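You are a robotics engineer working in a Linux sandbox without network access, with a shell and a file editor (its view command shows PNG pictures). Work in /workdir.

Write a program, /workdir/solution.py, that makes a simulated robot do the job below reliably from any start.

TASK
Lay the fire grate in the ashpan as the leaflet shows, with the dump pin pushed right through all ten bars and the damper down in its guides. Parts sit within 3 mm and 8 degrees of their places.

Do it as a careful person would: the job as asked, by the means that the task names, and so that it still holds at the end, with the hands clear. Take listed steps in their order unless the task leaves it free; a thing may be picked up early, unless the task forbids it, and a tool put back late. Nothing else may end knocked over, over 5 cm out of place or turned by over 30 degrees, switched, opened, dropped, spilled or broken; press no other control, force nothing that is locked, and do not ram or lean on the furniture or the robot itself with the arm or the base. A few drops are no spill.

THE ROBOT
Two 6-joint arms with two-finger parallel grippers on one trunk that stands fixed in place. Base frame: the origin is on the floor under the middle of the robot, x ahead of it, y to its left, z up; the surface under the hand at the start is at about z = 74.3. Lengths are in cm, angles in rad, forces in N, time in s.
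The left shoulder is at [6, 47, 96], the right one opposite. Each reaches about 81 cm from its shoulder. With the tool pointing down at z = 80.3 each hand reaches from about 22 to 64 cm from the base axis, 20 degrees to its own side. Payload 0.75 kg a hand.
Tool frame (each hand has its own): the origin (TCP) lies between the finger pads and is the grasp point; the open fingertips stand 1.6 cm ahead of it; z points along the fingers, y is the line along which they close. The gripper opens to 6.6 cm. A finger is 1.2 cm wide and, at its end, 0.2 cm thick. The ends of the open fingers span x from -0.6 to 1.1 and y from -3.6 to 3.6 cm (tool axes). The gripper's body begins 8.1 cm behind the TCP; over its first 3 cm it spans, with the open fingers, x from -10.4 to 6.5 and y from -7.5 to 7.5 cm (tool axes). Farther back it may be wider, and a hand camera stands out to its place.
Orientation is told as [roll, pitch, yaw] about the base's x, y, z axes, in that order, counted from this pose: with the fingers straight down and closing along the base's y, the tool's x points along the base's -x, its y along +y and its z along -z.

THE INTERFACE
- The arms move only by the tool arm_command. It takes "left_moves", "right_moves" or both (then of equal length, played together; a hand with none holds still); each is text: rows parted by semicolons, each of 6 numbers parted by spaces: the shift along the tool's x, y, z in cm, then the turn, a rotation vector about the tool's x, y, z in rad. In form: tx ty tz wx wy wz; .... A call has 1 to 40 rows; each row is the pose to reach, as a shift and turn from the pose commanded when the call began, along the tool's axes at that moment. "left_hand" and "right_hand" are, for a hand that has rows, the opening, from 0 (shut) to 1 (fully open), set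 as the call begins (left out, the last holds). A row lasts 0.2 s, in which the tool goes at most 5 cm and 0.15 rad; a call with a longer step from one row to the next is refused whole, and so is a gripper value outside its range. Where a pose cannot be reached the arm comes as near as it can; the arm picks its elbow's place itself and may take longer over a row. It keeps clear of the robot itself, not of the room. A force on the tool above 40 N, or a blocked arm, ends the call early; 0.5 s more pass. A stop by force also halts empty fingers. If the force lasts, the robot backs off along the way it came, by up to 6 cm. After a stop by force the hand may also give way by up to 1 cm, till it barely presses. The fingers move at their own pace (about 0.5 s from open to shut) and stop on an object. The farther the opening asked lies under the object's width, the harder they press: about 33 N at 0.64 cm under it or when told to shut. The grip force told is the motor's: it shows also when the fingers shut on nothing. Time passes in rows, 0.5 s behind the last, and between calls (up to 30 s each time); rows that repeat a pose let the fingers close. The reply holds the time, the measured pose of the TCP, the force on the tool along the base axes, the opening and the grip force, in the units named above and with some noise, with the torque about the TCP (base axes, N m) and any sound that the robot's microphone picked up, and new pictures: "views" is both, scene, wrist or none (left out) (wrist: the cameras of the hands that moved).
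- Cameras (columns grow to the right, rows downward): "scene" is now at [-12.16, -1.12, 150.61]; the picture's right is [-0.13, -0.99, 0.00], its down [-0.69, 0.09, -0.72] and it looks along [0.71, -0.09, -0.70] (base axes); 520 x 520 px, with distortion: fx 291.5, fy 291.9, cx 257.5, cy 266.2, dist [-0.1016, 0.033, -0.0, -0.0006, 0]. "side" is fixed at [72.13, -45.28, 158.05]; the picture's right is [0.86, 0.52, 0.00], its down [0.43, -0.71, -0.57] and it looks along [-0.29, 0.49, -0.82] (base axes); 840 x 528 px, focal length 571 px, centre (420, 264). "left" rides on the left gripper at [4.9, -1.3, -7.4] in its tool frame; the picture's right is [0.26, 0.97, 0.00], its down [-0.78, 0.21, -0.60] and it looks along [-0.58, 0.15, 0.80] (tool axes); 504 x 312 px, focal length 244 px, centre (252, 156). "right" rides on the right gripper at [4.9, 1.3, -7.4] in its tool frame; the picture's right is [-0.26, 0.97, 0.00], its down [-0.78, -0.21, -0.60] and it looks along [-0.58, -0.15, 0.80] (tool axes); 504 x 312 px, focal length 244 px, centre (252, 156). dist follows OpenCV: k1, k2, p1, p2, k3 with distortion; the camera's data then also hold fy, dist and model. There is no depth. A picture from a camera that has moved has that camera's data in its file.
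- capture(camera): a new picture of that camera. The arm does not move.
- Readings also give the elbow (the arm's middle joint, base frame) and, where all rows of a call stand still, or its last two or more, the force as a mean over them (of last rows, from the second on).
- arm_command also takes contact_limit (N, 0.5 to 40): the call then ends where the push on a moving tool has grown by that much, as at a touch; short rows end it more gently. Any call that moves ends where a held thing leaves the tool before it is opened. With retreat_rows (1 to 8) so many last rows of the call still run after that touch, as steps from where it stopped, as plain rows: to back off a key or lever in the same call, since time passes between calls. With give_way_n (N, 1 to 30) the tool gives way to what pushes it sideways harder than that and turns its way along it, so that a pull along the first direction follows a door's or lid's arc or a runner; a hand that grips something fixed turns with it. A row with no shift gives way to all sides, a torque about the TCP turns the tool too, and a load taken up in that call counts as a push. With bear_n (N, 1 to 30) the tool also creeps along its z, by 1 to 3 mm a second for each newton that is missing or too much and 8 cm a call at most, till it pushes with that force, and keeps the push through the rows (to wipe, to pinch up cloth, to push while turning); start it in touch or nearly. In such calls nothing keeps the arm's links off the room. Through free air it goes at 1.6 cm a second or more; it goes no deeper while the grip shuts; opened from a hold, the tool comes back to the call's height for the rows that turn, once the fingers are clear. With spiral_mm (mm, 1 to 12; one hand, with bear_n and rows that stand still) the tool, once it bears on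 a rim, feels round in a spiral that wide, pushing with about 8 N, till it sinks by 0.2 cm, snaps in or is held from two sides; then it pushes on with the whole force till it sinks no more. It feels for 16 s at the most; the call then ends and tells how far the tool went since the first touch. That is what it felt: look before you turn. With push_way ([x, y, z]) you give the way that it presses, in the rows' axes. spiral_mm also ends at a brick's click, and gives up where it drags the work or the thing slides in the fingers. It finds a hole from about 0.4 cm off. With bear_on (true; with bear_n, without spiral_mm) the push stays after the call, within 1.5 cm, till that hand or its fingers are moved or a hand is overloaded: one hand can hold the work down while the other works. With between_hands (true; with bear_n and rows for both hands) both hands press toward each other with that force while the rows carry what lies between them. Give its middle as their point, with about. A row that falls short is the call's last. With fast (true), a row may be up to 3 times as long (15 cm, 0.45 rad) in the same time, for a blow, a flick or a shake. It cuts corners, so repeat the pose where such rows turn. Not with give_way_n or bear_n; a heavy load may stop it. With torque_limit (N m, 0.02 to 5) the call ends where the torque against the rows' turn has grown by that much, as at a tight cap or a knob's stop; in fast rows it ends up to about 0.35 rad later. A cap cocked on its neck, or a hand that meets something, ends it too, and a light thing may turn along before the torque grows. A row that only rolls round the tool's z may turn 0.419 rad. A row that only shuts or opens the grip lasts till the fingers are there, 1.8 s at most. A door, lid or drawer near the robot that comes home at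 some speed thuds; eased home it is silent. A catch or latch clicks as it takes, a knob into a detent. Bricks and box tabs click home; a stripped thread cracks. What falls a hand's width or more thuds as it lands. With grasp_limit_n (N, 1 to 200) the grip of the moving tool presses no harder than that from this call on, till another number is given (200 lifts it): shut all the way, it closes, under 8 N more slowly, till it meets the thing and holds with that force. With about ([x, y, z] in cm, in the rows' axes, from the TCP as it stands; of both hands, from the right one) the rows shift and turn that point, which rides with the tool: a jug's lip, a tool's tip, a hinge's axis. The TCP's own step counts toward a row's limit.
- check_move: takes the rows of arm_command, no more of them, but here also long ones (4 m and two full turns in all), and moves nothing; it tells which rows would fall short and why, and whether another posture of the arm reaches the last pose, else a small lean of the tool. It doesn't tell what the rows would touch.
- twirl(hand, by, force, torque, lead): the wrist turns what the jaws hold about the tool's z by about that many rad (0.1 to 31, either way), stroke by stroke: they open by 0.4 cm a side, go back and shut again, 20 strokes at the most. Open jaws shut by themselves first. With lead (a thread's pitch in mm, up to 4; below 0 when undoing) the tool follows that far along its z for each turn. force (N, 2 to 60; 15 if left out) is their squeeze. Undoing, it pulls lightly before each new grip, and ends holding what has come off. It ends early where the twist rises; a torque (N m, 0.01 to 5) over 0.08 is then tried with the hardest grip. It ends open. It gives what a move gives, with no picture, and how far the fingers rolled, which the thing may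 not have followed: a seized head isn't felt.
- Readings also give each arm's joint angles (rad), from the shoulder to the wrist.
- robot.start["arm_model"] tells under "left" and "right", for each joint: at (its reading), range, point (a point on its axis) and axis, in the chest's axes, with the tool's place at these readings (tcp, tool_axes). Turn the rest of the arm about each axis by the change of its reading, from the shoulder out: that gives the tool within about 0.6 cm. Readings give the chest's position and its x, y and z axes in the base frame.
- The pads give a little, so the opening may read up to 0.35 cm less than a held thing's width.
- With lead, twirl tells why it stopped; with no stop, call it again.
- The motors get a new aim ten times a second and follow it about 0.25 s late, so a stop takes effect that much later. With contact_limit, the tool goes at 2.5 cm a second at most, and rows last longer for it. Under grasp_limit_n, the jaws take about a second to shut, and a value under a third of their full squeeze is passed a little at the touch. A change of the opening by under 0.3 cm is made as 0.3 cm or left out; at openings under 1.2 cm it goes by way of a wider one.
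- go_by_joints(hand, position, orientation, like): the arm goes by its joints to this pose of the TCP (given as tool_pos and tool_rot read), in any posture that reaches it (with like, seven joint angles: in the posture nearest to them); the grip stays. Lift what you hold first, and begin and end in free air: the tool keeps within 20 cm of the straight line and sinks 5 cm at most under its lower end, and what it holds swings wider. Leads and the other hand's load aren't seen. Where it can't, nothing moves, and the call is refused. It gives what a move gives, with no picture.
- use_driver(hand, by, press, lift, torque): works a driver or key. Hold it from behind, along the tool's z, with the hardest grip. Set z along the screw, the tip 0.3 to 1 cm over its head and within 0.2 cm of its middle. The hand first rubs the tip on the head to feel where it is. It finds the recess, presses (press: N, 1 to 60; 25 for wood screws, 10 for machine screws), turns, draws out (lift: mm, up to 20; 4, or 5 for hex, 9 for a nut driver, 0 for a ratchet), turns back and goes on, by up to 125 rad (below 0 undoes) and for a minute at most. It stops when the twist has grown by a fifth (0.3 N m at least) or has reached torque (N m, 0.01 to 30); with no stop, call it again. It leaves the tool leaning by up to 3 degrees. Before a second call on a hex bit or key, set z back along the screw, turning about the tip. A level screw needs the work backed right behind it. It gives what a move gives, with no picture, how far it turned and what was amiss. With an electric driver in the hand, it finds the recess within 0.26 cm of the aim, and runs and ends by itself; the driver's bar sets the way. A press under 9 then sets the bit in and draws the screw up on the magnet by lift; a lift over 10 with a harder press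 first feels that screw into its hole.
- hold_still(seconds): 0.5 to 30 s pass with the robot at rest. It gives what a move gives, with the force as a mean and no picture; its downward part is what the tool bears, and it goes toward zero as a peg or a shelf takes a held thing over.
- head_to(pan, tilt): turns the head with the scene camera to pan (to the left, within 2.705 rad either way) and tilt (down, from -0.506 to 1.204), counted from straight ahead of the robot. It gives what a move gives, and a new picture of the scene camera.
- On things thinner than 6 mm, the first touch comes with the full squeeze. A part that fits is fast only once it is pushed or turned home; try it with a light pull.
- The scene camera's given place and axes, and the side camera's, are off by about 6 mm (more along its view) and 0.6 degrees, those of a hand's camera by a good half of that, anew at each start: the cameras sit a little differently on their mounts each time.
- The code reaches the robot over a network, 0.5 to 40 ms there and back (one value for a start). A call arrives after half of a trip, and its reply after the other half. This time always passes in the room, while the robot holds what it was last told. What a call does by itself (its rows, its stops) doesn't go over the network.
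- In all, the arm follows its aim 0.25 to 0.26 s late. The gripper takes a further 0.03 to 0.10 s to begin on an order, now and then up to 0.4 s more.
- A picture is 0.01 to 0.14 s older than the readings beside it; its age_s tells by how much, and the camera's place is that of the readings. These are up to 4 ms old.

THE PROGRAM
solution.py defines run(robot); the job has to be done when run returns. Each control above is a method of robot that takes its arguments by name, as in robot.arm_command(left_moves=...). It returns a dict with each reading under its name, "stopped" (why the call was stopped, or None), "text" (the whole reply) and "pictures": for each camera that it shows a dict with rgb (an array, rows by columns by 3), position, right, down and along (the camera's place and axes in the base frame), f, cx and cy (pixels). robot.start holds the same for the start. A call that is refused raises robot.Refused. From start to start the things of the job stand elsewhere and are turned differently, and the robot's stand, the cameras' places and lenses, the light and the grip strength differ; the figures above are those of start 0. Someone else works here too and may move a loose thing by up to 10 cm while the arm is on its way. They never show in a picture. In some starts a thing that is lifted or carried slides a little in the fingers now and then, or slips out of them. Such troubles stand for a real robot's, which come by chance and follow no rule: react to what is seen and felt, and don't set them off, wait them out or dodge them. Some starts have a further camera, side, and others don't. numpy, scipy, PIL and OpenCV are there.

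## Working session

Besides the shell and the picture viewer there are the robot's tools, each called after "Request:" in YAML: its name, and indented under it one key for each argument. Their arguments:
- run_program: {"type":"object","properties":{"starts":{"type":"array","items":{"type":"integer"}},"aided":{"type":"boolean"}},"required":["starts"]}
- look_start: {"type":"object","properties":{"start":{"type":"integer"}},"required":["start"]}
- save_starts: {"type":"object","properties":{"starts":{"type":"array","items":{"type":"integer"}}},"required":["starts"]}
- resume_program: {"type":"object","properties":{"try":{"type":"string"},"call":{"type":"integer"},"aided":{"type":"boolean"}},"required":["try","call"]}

Start 0 reads:
t: 0.0
left_tool_pos: [31.7, 15.78, 106.52]
left_tool_rot: [0.01, 0.009, -0.002]
left_wrist_force: [-0.7, 0.3, -0.7]
left_ft_torque: [0.01, -0.02, 0.0]
left_opening: 6.6
left_finger_force: 0.1
left_joint angles: [0.881, 0.164, 0.0, 1.344, 0.0, 1.648, 0.88]
left_elbow: [12.79, 38.69, 124.61]
right_tool_pos: [33.03, -12.72, 102.65]
right_tool_rot: [-0.011, 0.008, 0.0]
right_wrist_force: [0.2, 0.0, 0.6]
right_ft_torque: [0.01, -0.05, 0.0]
right_opening: 6.6
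right_finger_force: 0.1
right_joint angles: [0.902, 0.278, 0.0, 1.314, 0.002, 1.564, 0.902]
right_elbow: [14.6, -36.09, 123.2]
chest position: [0.01, 0.01, 95.99]
chest axes: [[1.0, 0.0, 0.0], [0.0, 1.0, 0.0], [0.0, 0.0, 1.0]]
head pan, tilt: [-0.131, 0.771]
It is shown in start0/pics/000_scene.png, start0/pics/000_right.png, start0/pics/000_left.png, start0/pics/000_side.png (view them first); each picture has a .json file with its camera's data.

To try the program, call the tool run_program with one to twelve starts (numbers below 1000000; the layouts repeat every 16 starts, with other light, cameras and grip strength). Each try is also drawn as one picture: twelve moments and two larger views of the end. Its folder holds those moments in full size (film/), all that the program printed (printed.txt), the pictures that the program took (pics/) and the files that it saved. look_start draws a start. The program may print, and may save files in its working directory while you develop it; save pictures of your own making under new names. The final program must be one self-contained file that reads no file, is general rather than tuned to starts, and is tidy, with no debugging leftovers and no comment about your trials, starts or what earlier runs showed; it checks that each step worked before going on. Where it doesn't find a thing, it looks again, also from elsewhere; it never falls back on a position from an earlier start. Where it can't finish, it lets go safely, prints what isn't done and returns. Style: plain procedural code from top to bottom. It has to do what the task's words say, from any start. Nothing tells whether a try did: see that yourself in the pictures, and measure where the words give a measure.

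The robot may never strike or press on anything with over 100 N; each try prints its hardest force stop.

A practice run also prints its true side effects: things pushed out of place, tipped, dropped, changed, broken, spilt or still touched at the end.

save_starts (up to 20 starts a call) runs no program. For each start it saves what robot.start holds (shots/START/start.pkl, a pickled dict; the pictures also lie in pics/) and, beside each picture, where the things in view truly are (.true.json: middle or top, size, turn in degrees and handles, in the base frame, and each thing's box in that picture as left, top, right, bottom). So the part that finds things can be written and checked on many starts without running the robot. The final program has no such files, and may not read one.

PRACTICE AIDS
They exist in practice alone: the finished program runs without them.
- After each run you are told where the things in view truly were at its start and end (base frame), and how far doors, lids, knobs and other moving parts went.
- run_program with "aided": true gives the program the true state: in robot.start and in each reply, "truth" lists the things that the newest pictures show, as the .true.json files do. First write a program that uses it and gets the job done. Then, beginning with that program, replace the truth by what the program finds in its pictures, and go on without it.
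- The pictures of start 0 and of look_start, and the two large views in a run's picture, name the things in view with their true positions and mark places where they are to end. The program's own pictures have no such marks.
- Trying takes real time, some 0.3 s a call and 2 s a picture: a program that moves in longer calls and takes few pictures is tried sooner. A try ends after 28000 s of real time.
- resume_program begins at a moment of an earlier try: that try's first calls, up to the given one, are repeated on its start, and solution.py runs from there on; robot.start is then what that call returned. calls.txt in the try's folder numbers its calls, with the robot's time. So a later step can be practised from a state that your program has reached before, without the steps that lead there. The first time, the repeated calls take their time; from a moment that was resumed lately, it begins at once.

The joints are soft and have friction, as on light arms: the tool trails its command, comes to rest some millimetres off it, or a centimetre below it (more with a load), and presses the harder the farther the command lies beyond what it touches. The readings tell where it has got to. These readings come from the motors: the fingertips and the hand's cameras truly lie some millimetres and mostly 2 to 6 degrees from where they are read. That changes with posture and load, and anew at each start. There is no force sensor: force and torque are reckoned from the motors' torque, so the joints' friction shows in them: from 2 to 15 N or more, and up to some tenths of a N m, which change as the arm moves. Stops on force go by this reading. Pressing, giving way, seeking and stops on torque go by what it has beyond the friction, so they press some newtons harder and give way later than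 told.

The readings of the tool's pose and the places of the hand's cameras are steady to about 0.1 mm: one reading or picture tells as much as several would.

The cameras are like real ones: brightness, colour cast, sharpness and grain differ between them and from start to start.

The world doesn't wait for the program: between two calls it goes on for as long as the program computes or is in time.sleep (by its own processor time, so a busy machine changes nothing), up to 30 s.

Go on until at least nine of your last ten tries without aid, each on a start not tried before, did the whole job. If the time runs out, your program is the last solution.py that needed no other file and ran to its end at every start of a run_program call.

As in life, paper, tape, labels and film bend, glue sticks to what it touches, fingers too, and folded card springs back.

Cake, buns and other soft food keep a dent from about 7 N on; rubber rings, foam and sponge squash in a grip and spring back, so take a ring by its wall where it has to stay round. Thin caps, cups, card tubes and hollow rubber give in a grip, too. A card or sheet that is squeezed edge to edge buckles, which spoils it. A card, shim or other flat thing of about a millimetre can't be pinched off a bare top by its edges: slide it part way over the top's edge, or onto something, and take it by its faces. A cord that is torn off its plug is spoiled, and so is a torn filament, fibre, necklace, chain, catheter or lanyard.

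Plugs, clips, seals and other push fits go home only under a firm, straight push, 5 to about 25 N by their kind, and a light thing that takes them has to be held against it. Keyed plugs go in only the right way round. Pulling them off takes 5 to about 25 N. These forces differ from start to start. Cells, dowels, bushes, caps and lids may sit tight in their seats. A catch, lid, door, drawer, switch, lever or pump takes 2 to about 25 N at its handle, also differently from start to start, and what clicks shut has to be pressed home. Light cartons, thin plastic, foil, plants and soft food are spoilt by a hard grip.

```bash
cd /workdir; ls -laR . | head -50; cat start0/pics/*.json; nproc; free -g; python3 -c "import numpy, scipy, cv2, PIL; print(numpy.__version__, scipy.__version__, cv2.__version__)"; pip list 2>/dev/null
```

```text
.:
total 16
drwxr-xr-x  4 agent agent 4096 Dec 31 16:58 .
drwxr-xr-x 22 root  root  4096 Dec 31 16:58 ..
drwxr-xr-x  2 agent agent 4096 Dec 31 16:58 pics
drwxr-xr-x  3 agent agent 4096 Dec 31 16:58 start0

./pics:
total 8
drwxr-xr-x 2 agent agent 4096 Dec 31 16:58 .
drwxr-xr-x 4 agent agent 4096 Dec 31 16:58 ..

./start0:
total 12
drwxr-xr-x 3 agent agent 4096 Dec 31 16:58 .
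drwxr-xr-x 4 agent agent 4096 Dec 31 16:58 ..
drwxr-xr-x 2 agent agent 4096 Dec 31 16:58 pics

./start0/pics:
total 1628
drwxr-xr-x 2 agent agent   4096 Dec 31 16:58 .
drwxr-xr-x 3 agent agent   4096 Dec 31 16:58 ..
-rw-r--r-- 1 agent agent    195 Jan  1  1970 000_left.json
-rw-r--r-- 1 agent agent 247660 Jan  1  1970 000_left.png
-rw-r--r-- 1 agent agent    196 Jan  1  1970 000_right.json
-rw-r--r-- 1 agent agent 236705 Jan  1  1970 000_right.png
-rw-r--r-- 1 agent agent    274 Jan  1  1970 000_scene.json
-rw-r--r-- 1 agent agent 375201 Jan  1  1970 000_scene.png
-rw-r--r-- 1 agent agent    196 Jan  1  1970 000_side.json
-rw-r--r-- 1 agent agent 775784 Jan  1  1970 000_side.png
{"position": [26.94, 14.42, 113.92], "right": [-0.2559, 0.9666, 0.0119], "down": [0.7811, 0.1994, 0.5917], "along": [0.5696, 0.1608, -0.806], "f": 243.9, "cx": 252.0, "cy": 156.0, "age_s": 0.033}{"position": [28.31, -11.4, 110.18], "right": [0.2546, 0.967, -0.0127], "down": [0.7818, -0.198, 0.5912], "along": [0.5692, -0.1604, -0.8065], "f": 243.9, "cx": 252.0, "cy": 156.0, "age_s": 0.042}{"position": [-12.16, -1.12, 150.61], "right": [-0.1304, -0.9915, 0.0], "down": [-0.6914, 0.0909, -0.7167], "along": [0.7106, -0.0934, -0.6973], "f": 291.5, "cx": 257.5, "cy": 266.2, "fy": 291.9, "dist": [-0.1016, 0.033, -0.0, -0.0006, 0], "model": "radial", "age_s": 0.036}{"position": [72.13, -45.28, 158.05], "right": [0.8565, 0.5161, 0.0], "down": [0.4252, -0.7057, -0.5667], "along": [-0.2925, 0.4854, -0.8239], "f": 570.6, "cx": 420.0, "cy": 264.0, "age_s": 0.039}2
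               total        used        free      shared  buff/cache   available
Mem:               3           0           3           0           0           3
Swap:              0           0           0
2.3.5 1.16.1 4.12.0
```

View /workdir/start0/pics/000_scene.png

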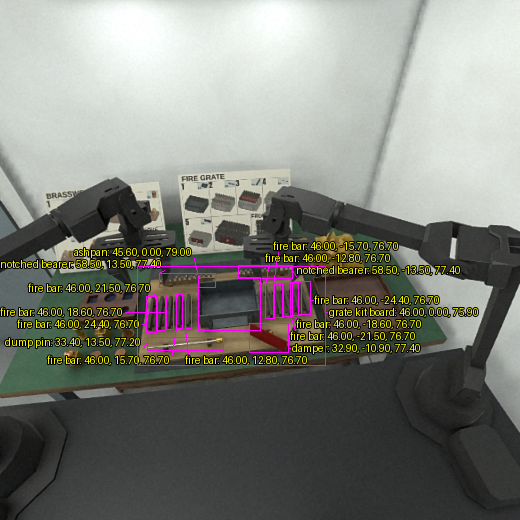

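View /workdir/start0/pics/000_side.png

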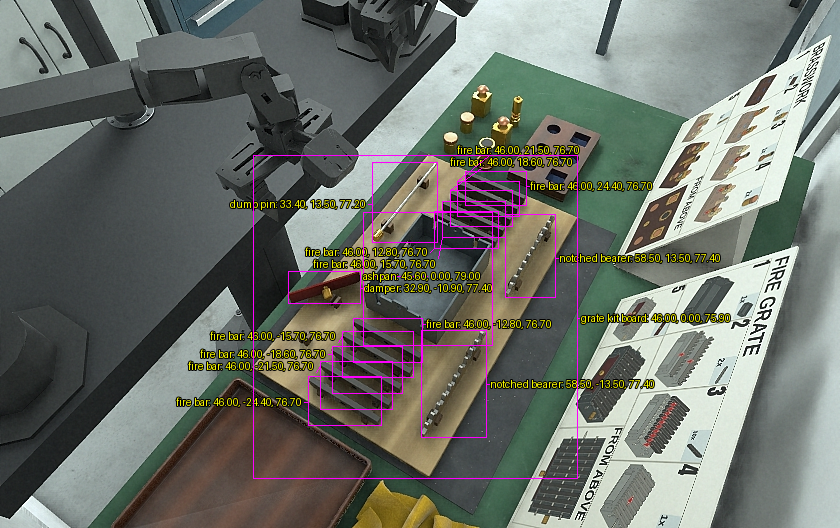

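View /workdir/start0/pics/000_left.png

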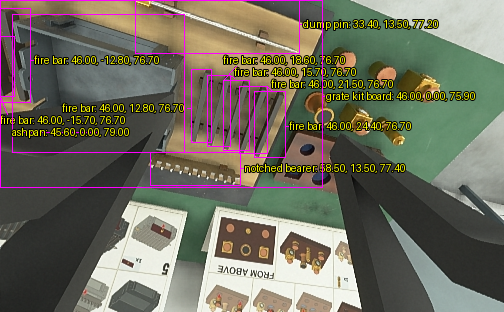

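View /workdir/start0/pics/000_right.png

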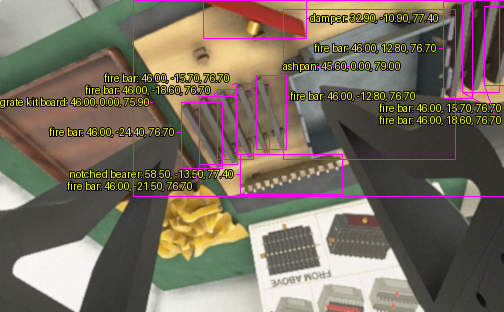

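Request:
save_starts:
  starts: [0,1,2,3,4,5,6,7,8,9,10,11,12,13,14,15]

```text
shots/0: start.pkl, pics/000_scene.true.json, pics/000_right.true.json, pics/000_left.true.json, pics/000_side.true.json
shots/1: start.pkl, pics/000_scene.true.json, pics/000_right.true.json, pics/000_left.true.json, pics/000_side.true.json
shots/2: start.pkl, pics/000_scene.true.json, pics/000_right.true.json, pics/000_left.true.json, pics/000_side.true.json
shots/3: start.pkl, pics/000_scene.true.json, pics/000_right.true.json, pics/000_left.true.json, pics/000_side.true.json
shots/4: start.pkl, pics/000_scene.true.json, pics/000_right.true.json, pics/000_left.true.json, pics/000_side.true.json
shots/5: start.pkl, pics/000_scene.true.json, pics/000_right.true.json, pics/000_left.true.json, pics/000_side.true.json
shots/6: start.pkl, pics/000_scene.true.json, pics/000_right.true.json, pics/000_left.true.json, pics/000_side.true.json
shots/7: start.pkl, pics/000_scene.true.json, pics/000_right.true.json, pics/000_left.true.json, pics/000_side.true.json
shots/8: start.pkl, pics/000_scene.true.json, pics/000_right.true.json, pics/000_left.true.json, pics/000_side.true.json
shots/9: start.pkl, pics/000_scene.true.json, pics/000_right.true.json, pics/000_left.true.json, pics/000_side.true.json
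shots/10: start.pkl, pics/000_scene.true.json, pics/000_right.true.json, pics/000_left.true.json, pics/000_side.true.json
shots/11: start.pkl, pics/000_scene.true.json, pics/000_right.true.json, pics/000_left.true.json, pics/000_side.true.json
shots/12: start.pkl, pics/000_scene.true.json, pics/000_right.true.json, pics/000_left.true.json, pics/000_side.true.json
shots/13: start.pkl, pics/000_scene.true.json, pics/000_right.true.json, pics/000_left.true.json, pics/000_side.true.json
shots/14: start.pkl, pics/000_scene.true.json, pics/000_right.true.json, pics/000_left.true.json, pics/000_side.true.json
shots/15: start.pkl, pics/000_scene.true.json, pics/000_right.true.json, pics/000_left.true.json, pics/000_side.true.json
```

```bash
cd /workdir; ls shots/0 shots/0/pics; cat shots/0/pics/000_side.true.json; echo; python3 -c "
import pickle
d=pickle.load(open('shots/0/start.pkl','rb'))
for k,v in d.items():
    if k=='pictures':
        for c,p in v.items():
            print(c,{a:(b if a!='rgb' else b.shape) for a,b in p.items()})
    else: print(k,':',v)
"
```

```text
shots/0:
pics
start.pkl

shots/0/pics:
000_left.json
000_left.png
000_left.true.json
000_right.json
000_right.png
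000_right.true.json
000_scene.json
000_scene.png
000_scene.true.json
000_side.json
000_side.png
000_side.true.json
{"time_s": 0.0, "things": [{"name": "notched bearer", "centre": [58.5, 13.5, 77.4], "size": [19.0, 0.6, 3.8], "yaw": -90.0, "tilt": 0, "foot_top_z": [75.5, 79.3], "box": [505, 214, 555, 297]}, {"name": "notched bearer", "centre": [58.5, -13.5, 77.4], "size": [19.0, 0.6, 3.8], "yaw": -90.0, "tilt": 0, "foot_top_z": [75.5, 79.3], "box": [421, 330, 486, 437]}, {"name": "fire bar", "centre": [46.0, 12.8, 76.7], "size": [0.9, 12.4, 2.4], "yaw": -90.0, "tilt": 0, "foot_top_z": [75.5, 77.9], "box": [434, 211, 498, 248]}, {"name": "fire bar", "centre": [46.0, 15.7, 76.7], "size": [0.9, 12.4, 2.4], "yaw": -90.0, "tilt": 0, "foot_top_z": [75.5, 77.9], "box": [442, 201, 505, 237]}, {"name": "fire bar", "centre": [46.0, 18.6, 76.7], "size": [0.9, 12.4, 2.4], "yaw": -90.0, "tilt": 0, "foot_top_z": [75.5, 77.9], "box": [450, 190, 512, 226]}, {"name": "fire bar", "centre": [46.0, 21.5, 76.7], "size": [0.9, 12.4, 2.4], "yaw": -90.0, "tilt": 0, "foot_top_z": [75.5, 77.9], "box": [457, 181, 519, 216]}, {"name": "fire bar", "centre": [46.0, 24.4, 76.7], "size": [0.9, 12.4, 2.4], "yaw": -90.0, "tilt": 0, "foot_top_z": [75.5, 77.9], "box": [465, 171, 526, 205]}, {"name": "fire bar", "centre": [46.0, -12.8, 76.7], "size": [0.9, 12.4, 2.4], "yaw": -90.0, "tilt": 0, "foot_top_z": [75.5, 77.9], "box": [353, 318, 422, 362]}, {"name": "fire bar", "centre": [46.0, -15.7, 76.7], "size": [0.9, 12.4, 2.4], "yaw": -90.0, "tilt": 0, "foot_top_z": [75.5, 77.9], "box": [342, 331, 413, 377]}, {"name": "fire bar", "centre": [46.0, -18.6, 76.7], "size": [0.9, 12.4, 2.4], "yaw": -90.0, "tilt": 0, "foot_top_z": [75.5, 77.9], "box": [332, 346, 402, 393]}, {"name": "fire bar", "centre": [46.0, -21.5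, 76.7], "size": [0.9, 12.4, 2.4], "yaw": -90.0, "tilt": 0, "foot_top_z": [75.5, 77.9], "box": [320, 361, 392, 409]}, {"name": "fire bar", "centre": [46.0, -24.4, 76.7], "size": [0.9, 12.4, 2.4], "yaw": -90.0, "tilt": 0, "foot_top_z": [75.5, 77.9], "box": [308, 376, 381, 425]}, {"name": "damper", "centre": [32.9, -10.9, 77.4], "size": [12.0, 2.4, 4.4], "yaw": 52.0, "tilt": 13, "foot_top_z": [75.0, 79.8], "box": [288, 271, 360, 303]}, {"name": "dump pin", "centre": [33.4, 13.5, 77.2], "size": [1.6, 1.6, 21.8], "yaw": 0.0, "tilt": 90, "foot_top_z": [76.3, 78.1], "box": [372, 162, 437, 242]}, {"name": "ashpan", "centre": [45.6, 0.0, 79.0], "size": [18.0, 14.2, 7.0], "yaw": -90.0, "tilt": 0, "foot_top_z": [75.5, 82.5], "box": [363, 212, 492, 345]}, {"name": "grate kit board", "centre": [46.0, 0.0, 75.9], "size": [54.0, 32.0, 3.2], "yaw": -90.0, "tilt": 0, "foot_top_z": [74.3, 77.5], "box": [253, 155, 577, 478]}]}
stopped : None
text : t: 0.0
left_tool_pos: [31.7, 15.78, 106.52]
left_tool_rot: [0.01, 0.009, -0.002]
left_wrist_force: [-0.7, 0.3, -0.7]
left_ft_torque: [0.01, -0.02, 0.0]
left_opening: 6.6
left_finger_force: 0.1
left_joint angles: [0.881, 0.164, 0.0, 1.344, 0.0, 1.648, 0.88]
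left_elbow: [12.79, 38.69, 124.61]
right_tool_pos: [33.03, -12.72, 102.65]
right_tool_rot: [-0.011, 0.008, 0.0]
right_wrist_force: [0.2, 0.0, 0.6]
right_ft_torque: [0.01, -0.05, 0.0]
right_opening: 6.6
right_finger_force: 0.1
right_joint angles: [0.902, 0.278, 0.0, 1.314, 0.002, 1.564, 0.902]
right_elbow: [14.6, -36.09, 123.2]
chest position: [0.01, 0.01, 95.99]
chest axes: [[1.0, 0.0, 0.0], [0.0, 1.0, 0.0], [0.0, 0.0, 1.0]]
head pan, tilt: [-0.131, 0.771]
t : 0.0
left_tool_pos : [31.7, 15.78, 106.52]
left_tool_rot : [0.01, 0.009, -0.002]
left_wrist_force : [-0.7, 0.3, -0.7]
left_ft_torque : [0.01, -0.02, 0.0]
left_opening : 6.6
left_finger_force : 0.1
left_joint angles : [0.881, 0.164, 0.0, 1.344, 0.0, 1.648, 0.88]
left_elbow : [12.79, 38.69, 124.61]
right_tool_pos : [33.03, -12.72, 102.65]
right_tool_rot : [-0.011, 0.008, 0.0]
right_wrist_force : [0.2, 0.0, 0.6]
right_ft_torque : [0.01, -0.05, 0.0]
right_opening : 6.6
right_finger_force : 0.1
right_joint angles : [0.902, 0.278, 0.0, 1.314, 0.002, 1.564, 0.902]
right_elbow : [14.6, -36.09, 123.2]
chest position : [0.01, 0.01, 95.99]
chest axes : [[1.0, 0.0, 0.0], [0.0, 1.0, 0.0], [0.0, 0.0, 1.0]]
head pan, tilt : [-0.131, 0.771]
scene {'position': array([-12.16,  -1.12, 150.61]), 'right': array([-0.1304, -0.9915,  0.    ]), 'down': array([-0.6914,  0.0909, -0.7167]), 'along': array([ 0.7106, -0.0934, -0.6973]), 'f': 291.5, 'cx': 257.5, 'cy': 266.2, 'fy': 291.9, 'dist': array([-0.1016,  0.033 , -0.    , -0.0006,  0.    ]), 'model': 'radial', 'age_s': 0.036, 'rgb': (520, 520, 3)}
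right {'position': array([ 28.31, -11.4 , 110.18]), 'right': array([ 0.2546,  0.967 , -0.0127]), 'down': array([ 0.7818, -0.198 ,  0.5912]), 'along': array([ 0.5692, -0.1604, -0.8065]), 'f': 243.9, 'cx': 252.0, 'cy': 156.0, 'age_s': 0.042, 'rgb': (312, 504, 3)}
left {'position': array([ 26.94,  14.42, 113.92]), 'right': array([-0.2559,  0.9666,  0.0119]), 'down': array([0.7811, 0.1994, 0.5917]), 'along': array([ 0.5696,  0.1608, -0.806 ]), 'f': 243.9, 'cx': 252.0, 'cy': 156.0, 'age_s': 0.033, 'rgb': (312, 504, 3)}
side {'position': array([ 72.13, -45.28, 158.05]), 'right': array([0.8565, 0.5161, 0.    ]), 'down': array([ 0.4252, -0.7057, -0.5667]), 'along': array([-0.2925,  0.4854, -0.8239]), 'f': 570.6, 'cx': 420.0, 'cy': 264.0, 'age_s': 0.039, 'rgb': (528, 840, 3)}
arm_model : {'left': {'at': [0.88174, 0.16371, 0.00017, 1.3446, 0.00017, 1.64724, 0.87965], 'range': [[-3.05433, 3.05433], [-1.81514, 1.22173], [0.0, 0.0], [0.03491, 3.10669], [-3.05433, 3.05433], [-1.8326, 2.19911], [-3.05433, 3.05433]], 'point': [[6.0, 47.0, -4.8], [6.0, 47.0, 0.0], [6.0, 47.0, 0.0], [12.84, 38.69, 28.63], [25.54, 23.29, 29.88], [31.88, 15.58, 30.5], [31.79, 15.69, 20.03]], 'axis': [[0.0, 0.0, -1.0], [0.7718, 0.6359, 0.0], [0.0, 0.0, 0.0], [0.7718, 0.6359, 0.0], [-0.6346, 0.7703, -0.0624], [0.7718, 0.6358, -0.0002], [0.0091, -0.0107, 0.9999]], 'slides': [False, False, False, False, False, False, False], 'tcp': [31.71, 15.8, 10.53], 'tool_axes': [[-1.0, 0.0013, 0.0083], [0.0014, 0.9999, 0.0107], [-0.0083, 0.0107, -0.9999]]}, 'right': {'at': [0.90234, 0.27733, 0.00017, 1.31371, 0.00192, 1.56451, 0.90164], 'range': [[-3.05433, 3.05433], [-1.81514, 1.22173], [0.0, 0.0], [0.03491, 3.10669], [-3.05433, 3.05433], [-1.8326, 2.19911], [-3.05433, 3.05433]], 'point': [[6.0, -47.0, -4.81], [6.0, -47.0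, 0.0], [6.0, -47.0, 0.0], [14.64, -36.06, 27.22], [27.03, -20.37, 26.82], [33.23, -12.52, 26.62], [33.12, -12.63, 16.14]], 'axis': [[0.0, 0.0, 1.0], [-0.7847, 0.6198, 0.0], [0.0, 0.0, 0.0], [-0.7847, 0.6198, 0.0], [0.6197, 0.7846, -0.0202], [-0.7847, 0.6198, 0.0019], [-0.0101, -0.0097, -0.9999]], 'slides': [False, False, False, False, False, False, False], 'tcp': [33.04, -12.72, 6.65], 'tool_axes': [[-1.0, 0.0002, 0.0093], [0.0001, 1.0, -0.0097], [-0.0093, -0.0097, -0.9999]]}}
```

```bash
cd /workdir; python3 -c "
import pickle,json
for s in range(16):
    d=pickle.load(open(f'shots/{s}/start.pkl','rb'))
    print(s, list(d['pictures']), d['left_tool_pos'], d['right_tool_pos'], d.get('chest position'))
    for c,p in d['pictures'].items(): print('   ',c,p['rgb'].shape,p['position'],p['f'],p.get('dist'))
"
```

```text
0 ['scene', 'right', 'left', 'side'] [31.7, 15.78, 106.52] [33.03, -12.72, 102.65] [0.01, 0.01, 95.99]
    scene (520, 520, 3) [-12.16  -1.12 150.61] 291.5 [-0.1016  0.033  -0.     -0.0006  0.    ]
    right (312, 504, 3) [ 28.31 -11.4  110.18] 243.9 None
    left (312, 504, 3) [ 26.94  14.42 113.92] 243.9 None
    side (528, 840, 3) [ 72.13 -45.28 158.05] 570.6 None
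1 ['scene', 'right', 'left', 'side'] [35.55, 21.98, 101.16] [32.36, -14.36, 104.98] [-0.01, -0.0, 96.01]
    scene (520, 520, 3) [-14.03  -1.18 148.27] 237.9 [-0.1016  0.033  -0.     -0.0006  0.    ]
    right (312, 504, 3) [ 27.62 -13.05 112.5 ] 243.9 None
    left (312, 504, 3) [ 30.8   20.64 108.54] 243.9 None
    side (528, 840, 3) [-72.67 130.48 198.6 ] 725.3 None
2 ['scene', 'right', 'left', 'side'] [26.36, 12.15, 108.4] [33.35, -11.76, 97.91] [0.02, -0.0, 96.0]
    scene (520, 520, 3) [-14.36   0.4  147.9 ] 240.6 [-0.1016  0.033  -0.     -0.0006  0.    ]
    right (312, 504, 3) [ 28.6  -10.39 105.43] 243.9 None
    left (312, 504, 3) [ 21.57  10.79 115.76] 243.9 None
    side (528, 840, 3) [ 39.49 -58.92 155.72] 630.4 None
3 ['scene', 'right', 'left', 'side'] [33.85, 10.45, 103.25] [27.3, -9.76, 106.92] [0.0, -0.01, 95.99]
    scene (520, 520, 3) [-11.77  -1.29 151.43] 248.8 [-0.1016  0.033  -0.     -0.0006  0.    ]
    right (312, 504, 3) [ 22.43  -8.38 114.43] 243.9 None
    left (312, 504, 3) [ 29.     9.06 110.62] 243.9 None
    side (528, 840, 3) [ 37.34 -48.73 161.71] 637.5 None
4 ['scene', 'right', 'left', 'side'] [42.94, 27.34, 99.96] [34.15, -9.2, 97.87] [0.02, -0.0, 96.02]
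    scene (520, 520, 3) [-12.45   0.51 150.04] 240.0 [-0.1016  0.033  -0.     -0.0006  0.    ]
    right (312, 504, 3) [ 29.31  -7.78 105.35] 243.9 None
    left (312, 504, 3) [ 38.18  26.03 107.34] 243.9 None
    side (528, 840, 3) [ 18.84  61.18 189.25] 725.3 None
5 ['scene', 'right', 'left', 'side'] [31.67, 15.94, 104.63] [33.47, -11.36, 100.39] [-0.0, -0.0, 95.99]
    scene (520, 520, 3) [-1.3140e+01 -4.0000e-02  1.4909e+02] 255.5 [-0.1016  0.033  -0.     -0.0006  0.    ]
    right (312, 504, 3) [ 28.72 -10.01 107.91] 243.9 None
    left (312, 504, 3) [ 26.85  14.61 111.99] 243.9 None
    side (528, 840, 3) [ 28.11  65.66 139.55] 683.1 None
6 ['scene', 'right', 'left', 'side'] [33.28, 12.2, 103.84] [36.8, -19.83, 103.36] [-0.02, 0.01, 95.99]
    scene (520, 520, 3) [-13.54  -0.54 148.67] 248.5 [-0.1016  0.033  -0.     -0.0006  0.    ]
    right (312, 504, 3) [ 31.94 -18.55 110.9 ] 243.9 None
    left (312, 504, 3) [ 28.4   10.83 111.2 ] 243.9 None
    side (528, 840, 3) [  0.84  50.14 183.96] 725.3 None
7 ['scene', 'right', 'left', 'side'] [43.63, 32.49, 101.47] [35.11, -4.17, 97.75] [-0.01, 0.01, 95.99]
    scene (520, 520, 3) [-1.2230e+01  1.4000e-01  1.5038e+02] 230.9 [-0.1016  0.033  -0.     -0.0006  0.    ]
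    right (312, 504, 3) [ 30.35  -2.89 105.26] 243.9 None
    left (312, 504, 3) [ 38.89  31.12 108.85] 243.9 None
    side (528, 840, 3) [ 71.83  61.27 148.17] 682.5 None
8 ['scene', 'right', 'left', 'side'] [31.87, 15.53, 106.13] [36.98, -19.48, 102.02] [-0.01, -0.01, 96.01]
    scene (520, 520, 3) [-12.47  -0.96 150.06] 282.4 [-0.1016  0.033  -0.     -0.0006  0.    ]
    right (312, 504, 3) [ 32.21 -18.2  109.5 ] 243.9 None
    left (312, 504, 3) [ 27.03  14.12 113.46] 243.9 None
    side (528, 840, 3) [  6.23  86.93 150.5 ] 725.3 None
9 ['scene', 'right', 'left', 'side'] [35.96, 21.4, 105.17] [33.63, -11.02, 100.86] [0.0, 0.01, 96.0]
    scene (520, 520, 3) [-13.29   0.   148.92] 291.1 [-0.1016  0.033  -0.     -0.0006  0.    ]
    right (312, 504, 3) [ 28.82  -9.58 108.39] 243.9 None
    left (312, 504, 3) [ 31.18  20.09 112.55] 243.9 None
    side (528, 840, 3) [ 84.99 -36.03 155.37] 535.8 None
10 ['scene', 'right', 'left', 'side'] [26.42, 12.03, 109.14] [37.34, -18.91, 102.04] [0.0, -0.0, 96.0]
    scene (520, 520, 3) [-12.22  -0.71 150.43] 293.3 [-0.1016  0.033  -0.     -0.0006  0.    ]
    right (312, 504, 3) [ 32.49 -17.62 109.59] 243.9 None
    left (312, 504, 3) [ 21.54  10.68 116.5 ] 243.9 None
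    side (528, 840, 3) [ 78.2   34.32 156.5 ] 636.9 None
11 ['scene', 'right', 'left', 'side'] [32.96, 13.1, 104.02] [31.24, -16.76, 109.47] [-0.0, 0.0, 96.01]
    scene (520, 520, 3) [-12.38  -1.28 150.28] 226.6 [-0.1016  0.033  -0.     -0.0006  0.    ]
    right (312, 504, 3) [ 26.47 -15.48 116.96] 243.9 None
    left (312, 504, 3) [ 28.14  11.69 111.37] 243.9 None
    side (528, 840, 3) [-11.97  66.26 217.43] 725.3 None
12 ['scene', 'right', 'left', 'side'] [33.41, 25.12, 110.72] [33.99, -9.89, 104.3] [-0.0, 0.0, 95.98]
    scene (520, 520, 3) [-12.41  -0.84 150.15] 220.1 [-0.1016  0.033  -0.     -0.0006  0.    ]
    right (312, 504, 3) [ 29.11  -8.55 111.81] 243.9 None
    left (312, 504, 3) [ 28.6   23.8  118.11] 243.9 None
    side (528, 840, 3) [ 24.5   67.93 140.09] 671.1 None
13 ['scene', 'right', 'left', 'side'] [26.4, 12.12, 108.86] [32.38, -14.29, 103.42] [-0.02, 0.0, 95.99]
    scene (520, 520, 3) [-12.51  -0.76 149.98] 220.2 [-0.1016  0.033  -0.     -0.0006  0.    ]
    right (312, 504, 3) [ 27.61 -12.9  110.92] 243.9 None
    left (312, 504, 3) [ 21.6   10.76 116.21] 243.9 None
    side (528, 840, 3) [ 18.5   53.16 149.16] 661.5 None
14 ['scene', 'right', 'left', 'side'] [31.89, 15.4, 105.16] [32.8, -13.3, 99.92] [0.02, 0.01, 96.0]
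    scene (520, 520, 3) [-12.86   0.55 149.47] 246.3 [-0.1016  0.033  -0.     -0.0006  0.    ]
    right (312, 504, 3) [ 27.96 -11.98 107.43] 243.9 None
    left (312, 504, 3) [ 27.04  14.05 112.53] 243.9 None
    side (528, 840, 3) [ 26.48  93.75 162.85] 725.3 None
15 ['scene', 'right', 'left', 'side'] [35.62, 30.24, 106.16] [28.29, -6.24, 106.69] [0.0, -0.0, 96.01]
    scene (520, 520, 3) [-12.86   0.2  149.44] 231.3 [-0.1016  0.033  -0.     -0.0006  0.    ]
    right (312, 504, 3) [ 23.46  -4.95 114.18] 243.9 None
    left (312, 504, 3) [ 30.82  28.91 113.56] 243.9 None
    side (528, 840, 3) [ 25.67 -46.67 152.22] 644.5 None
```

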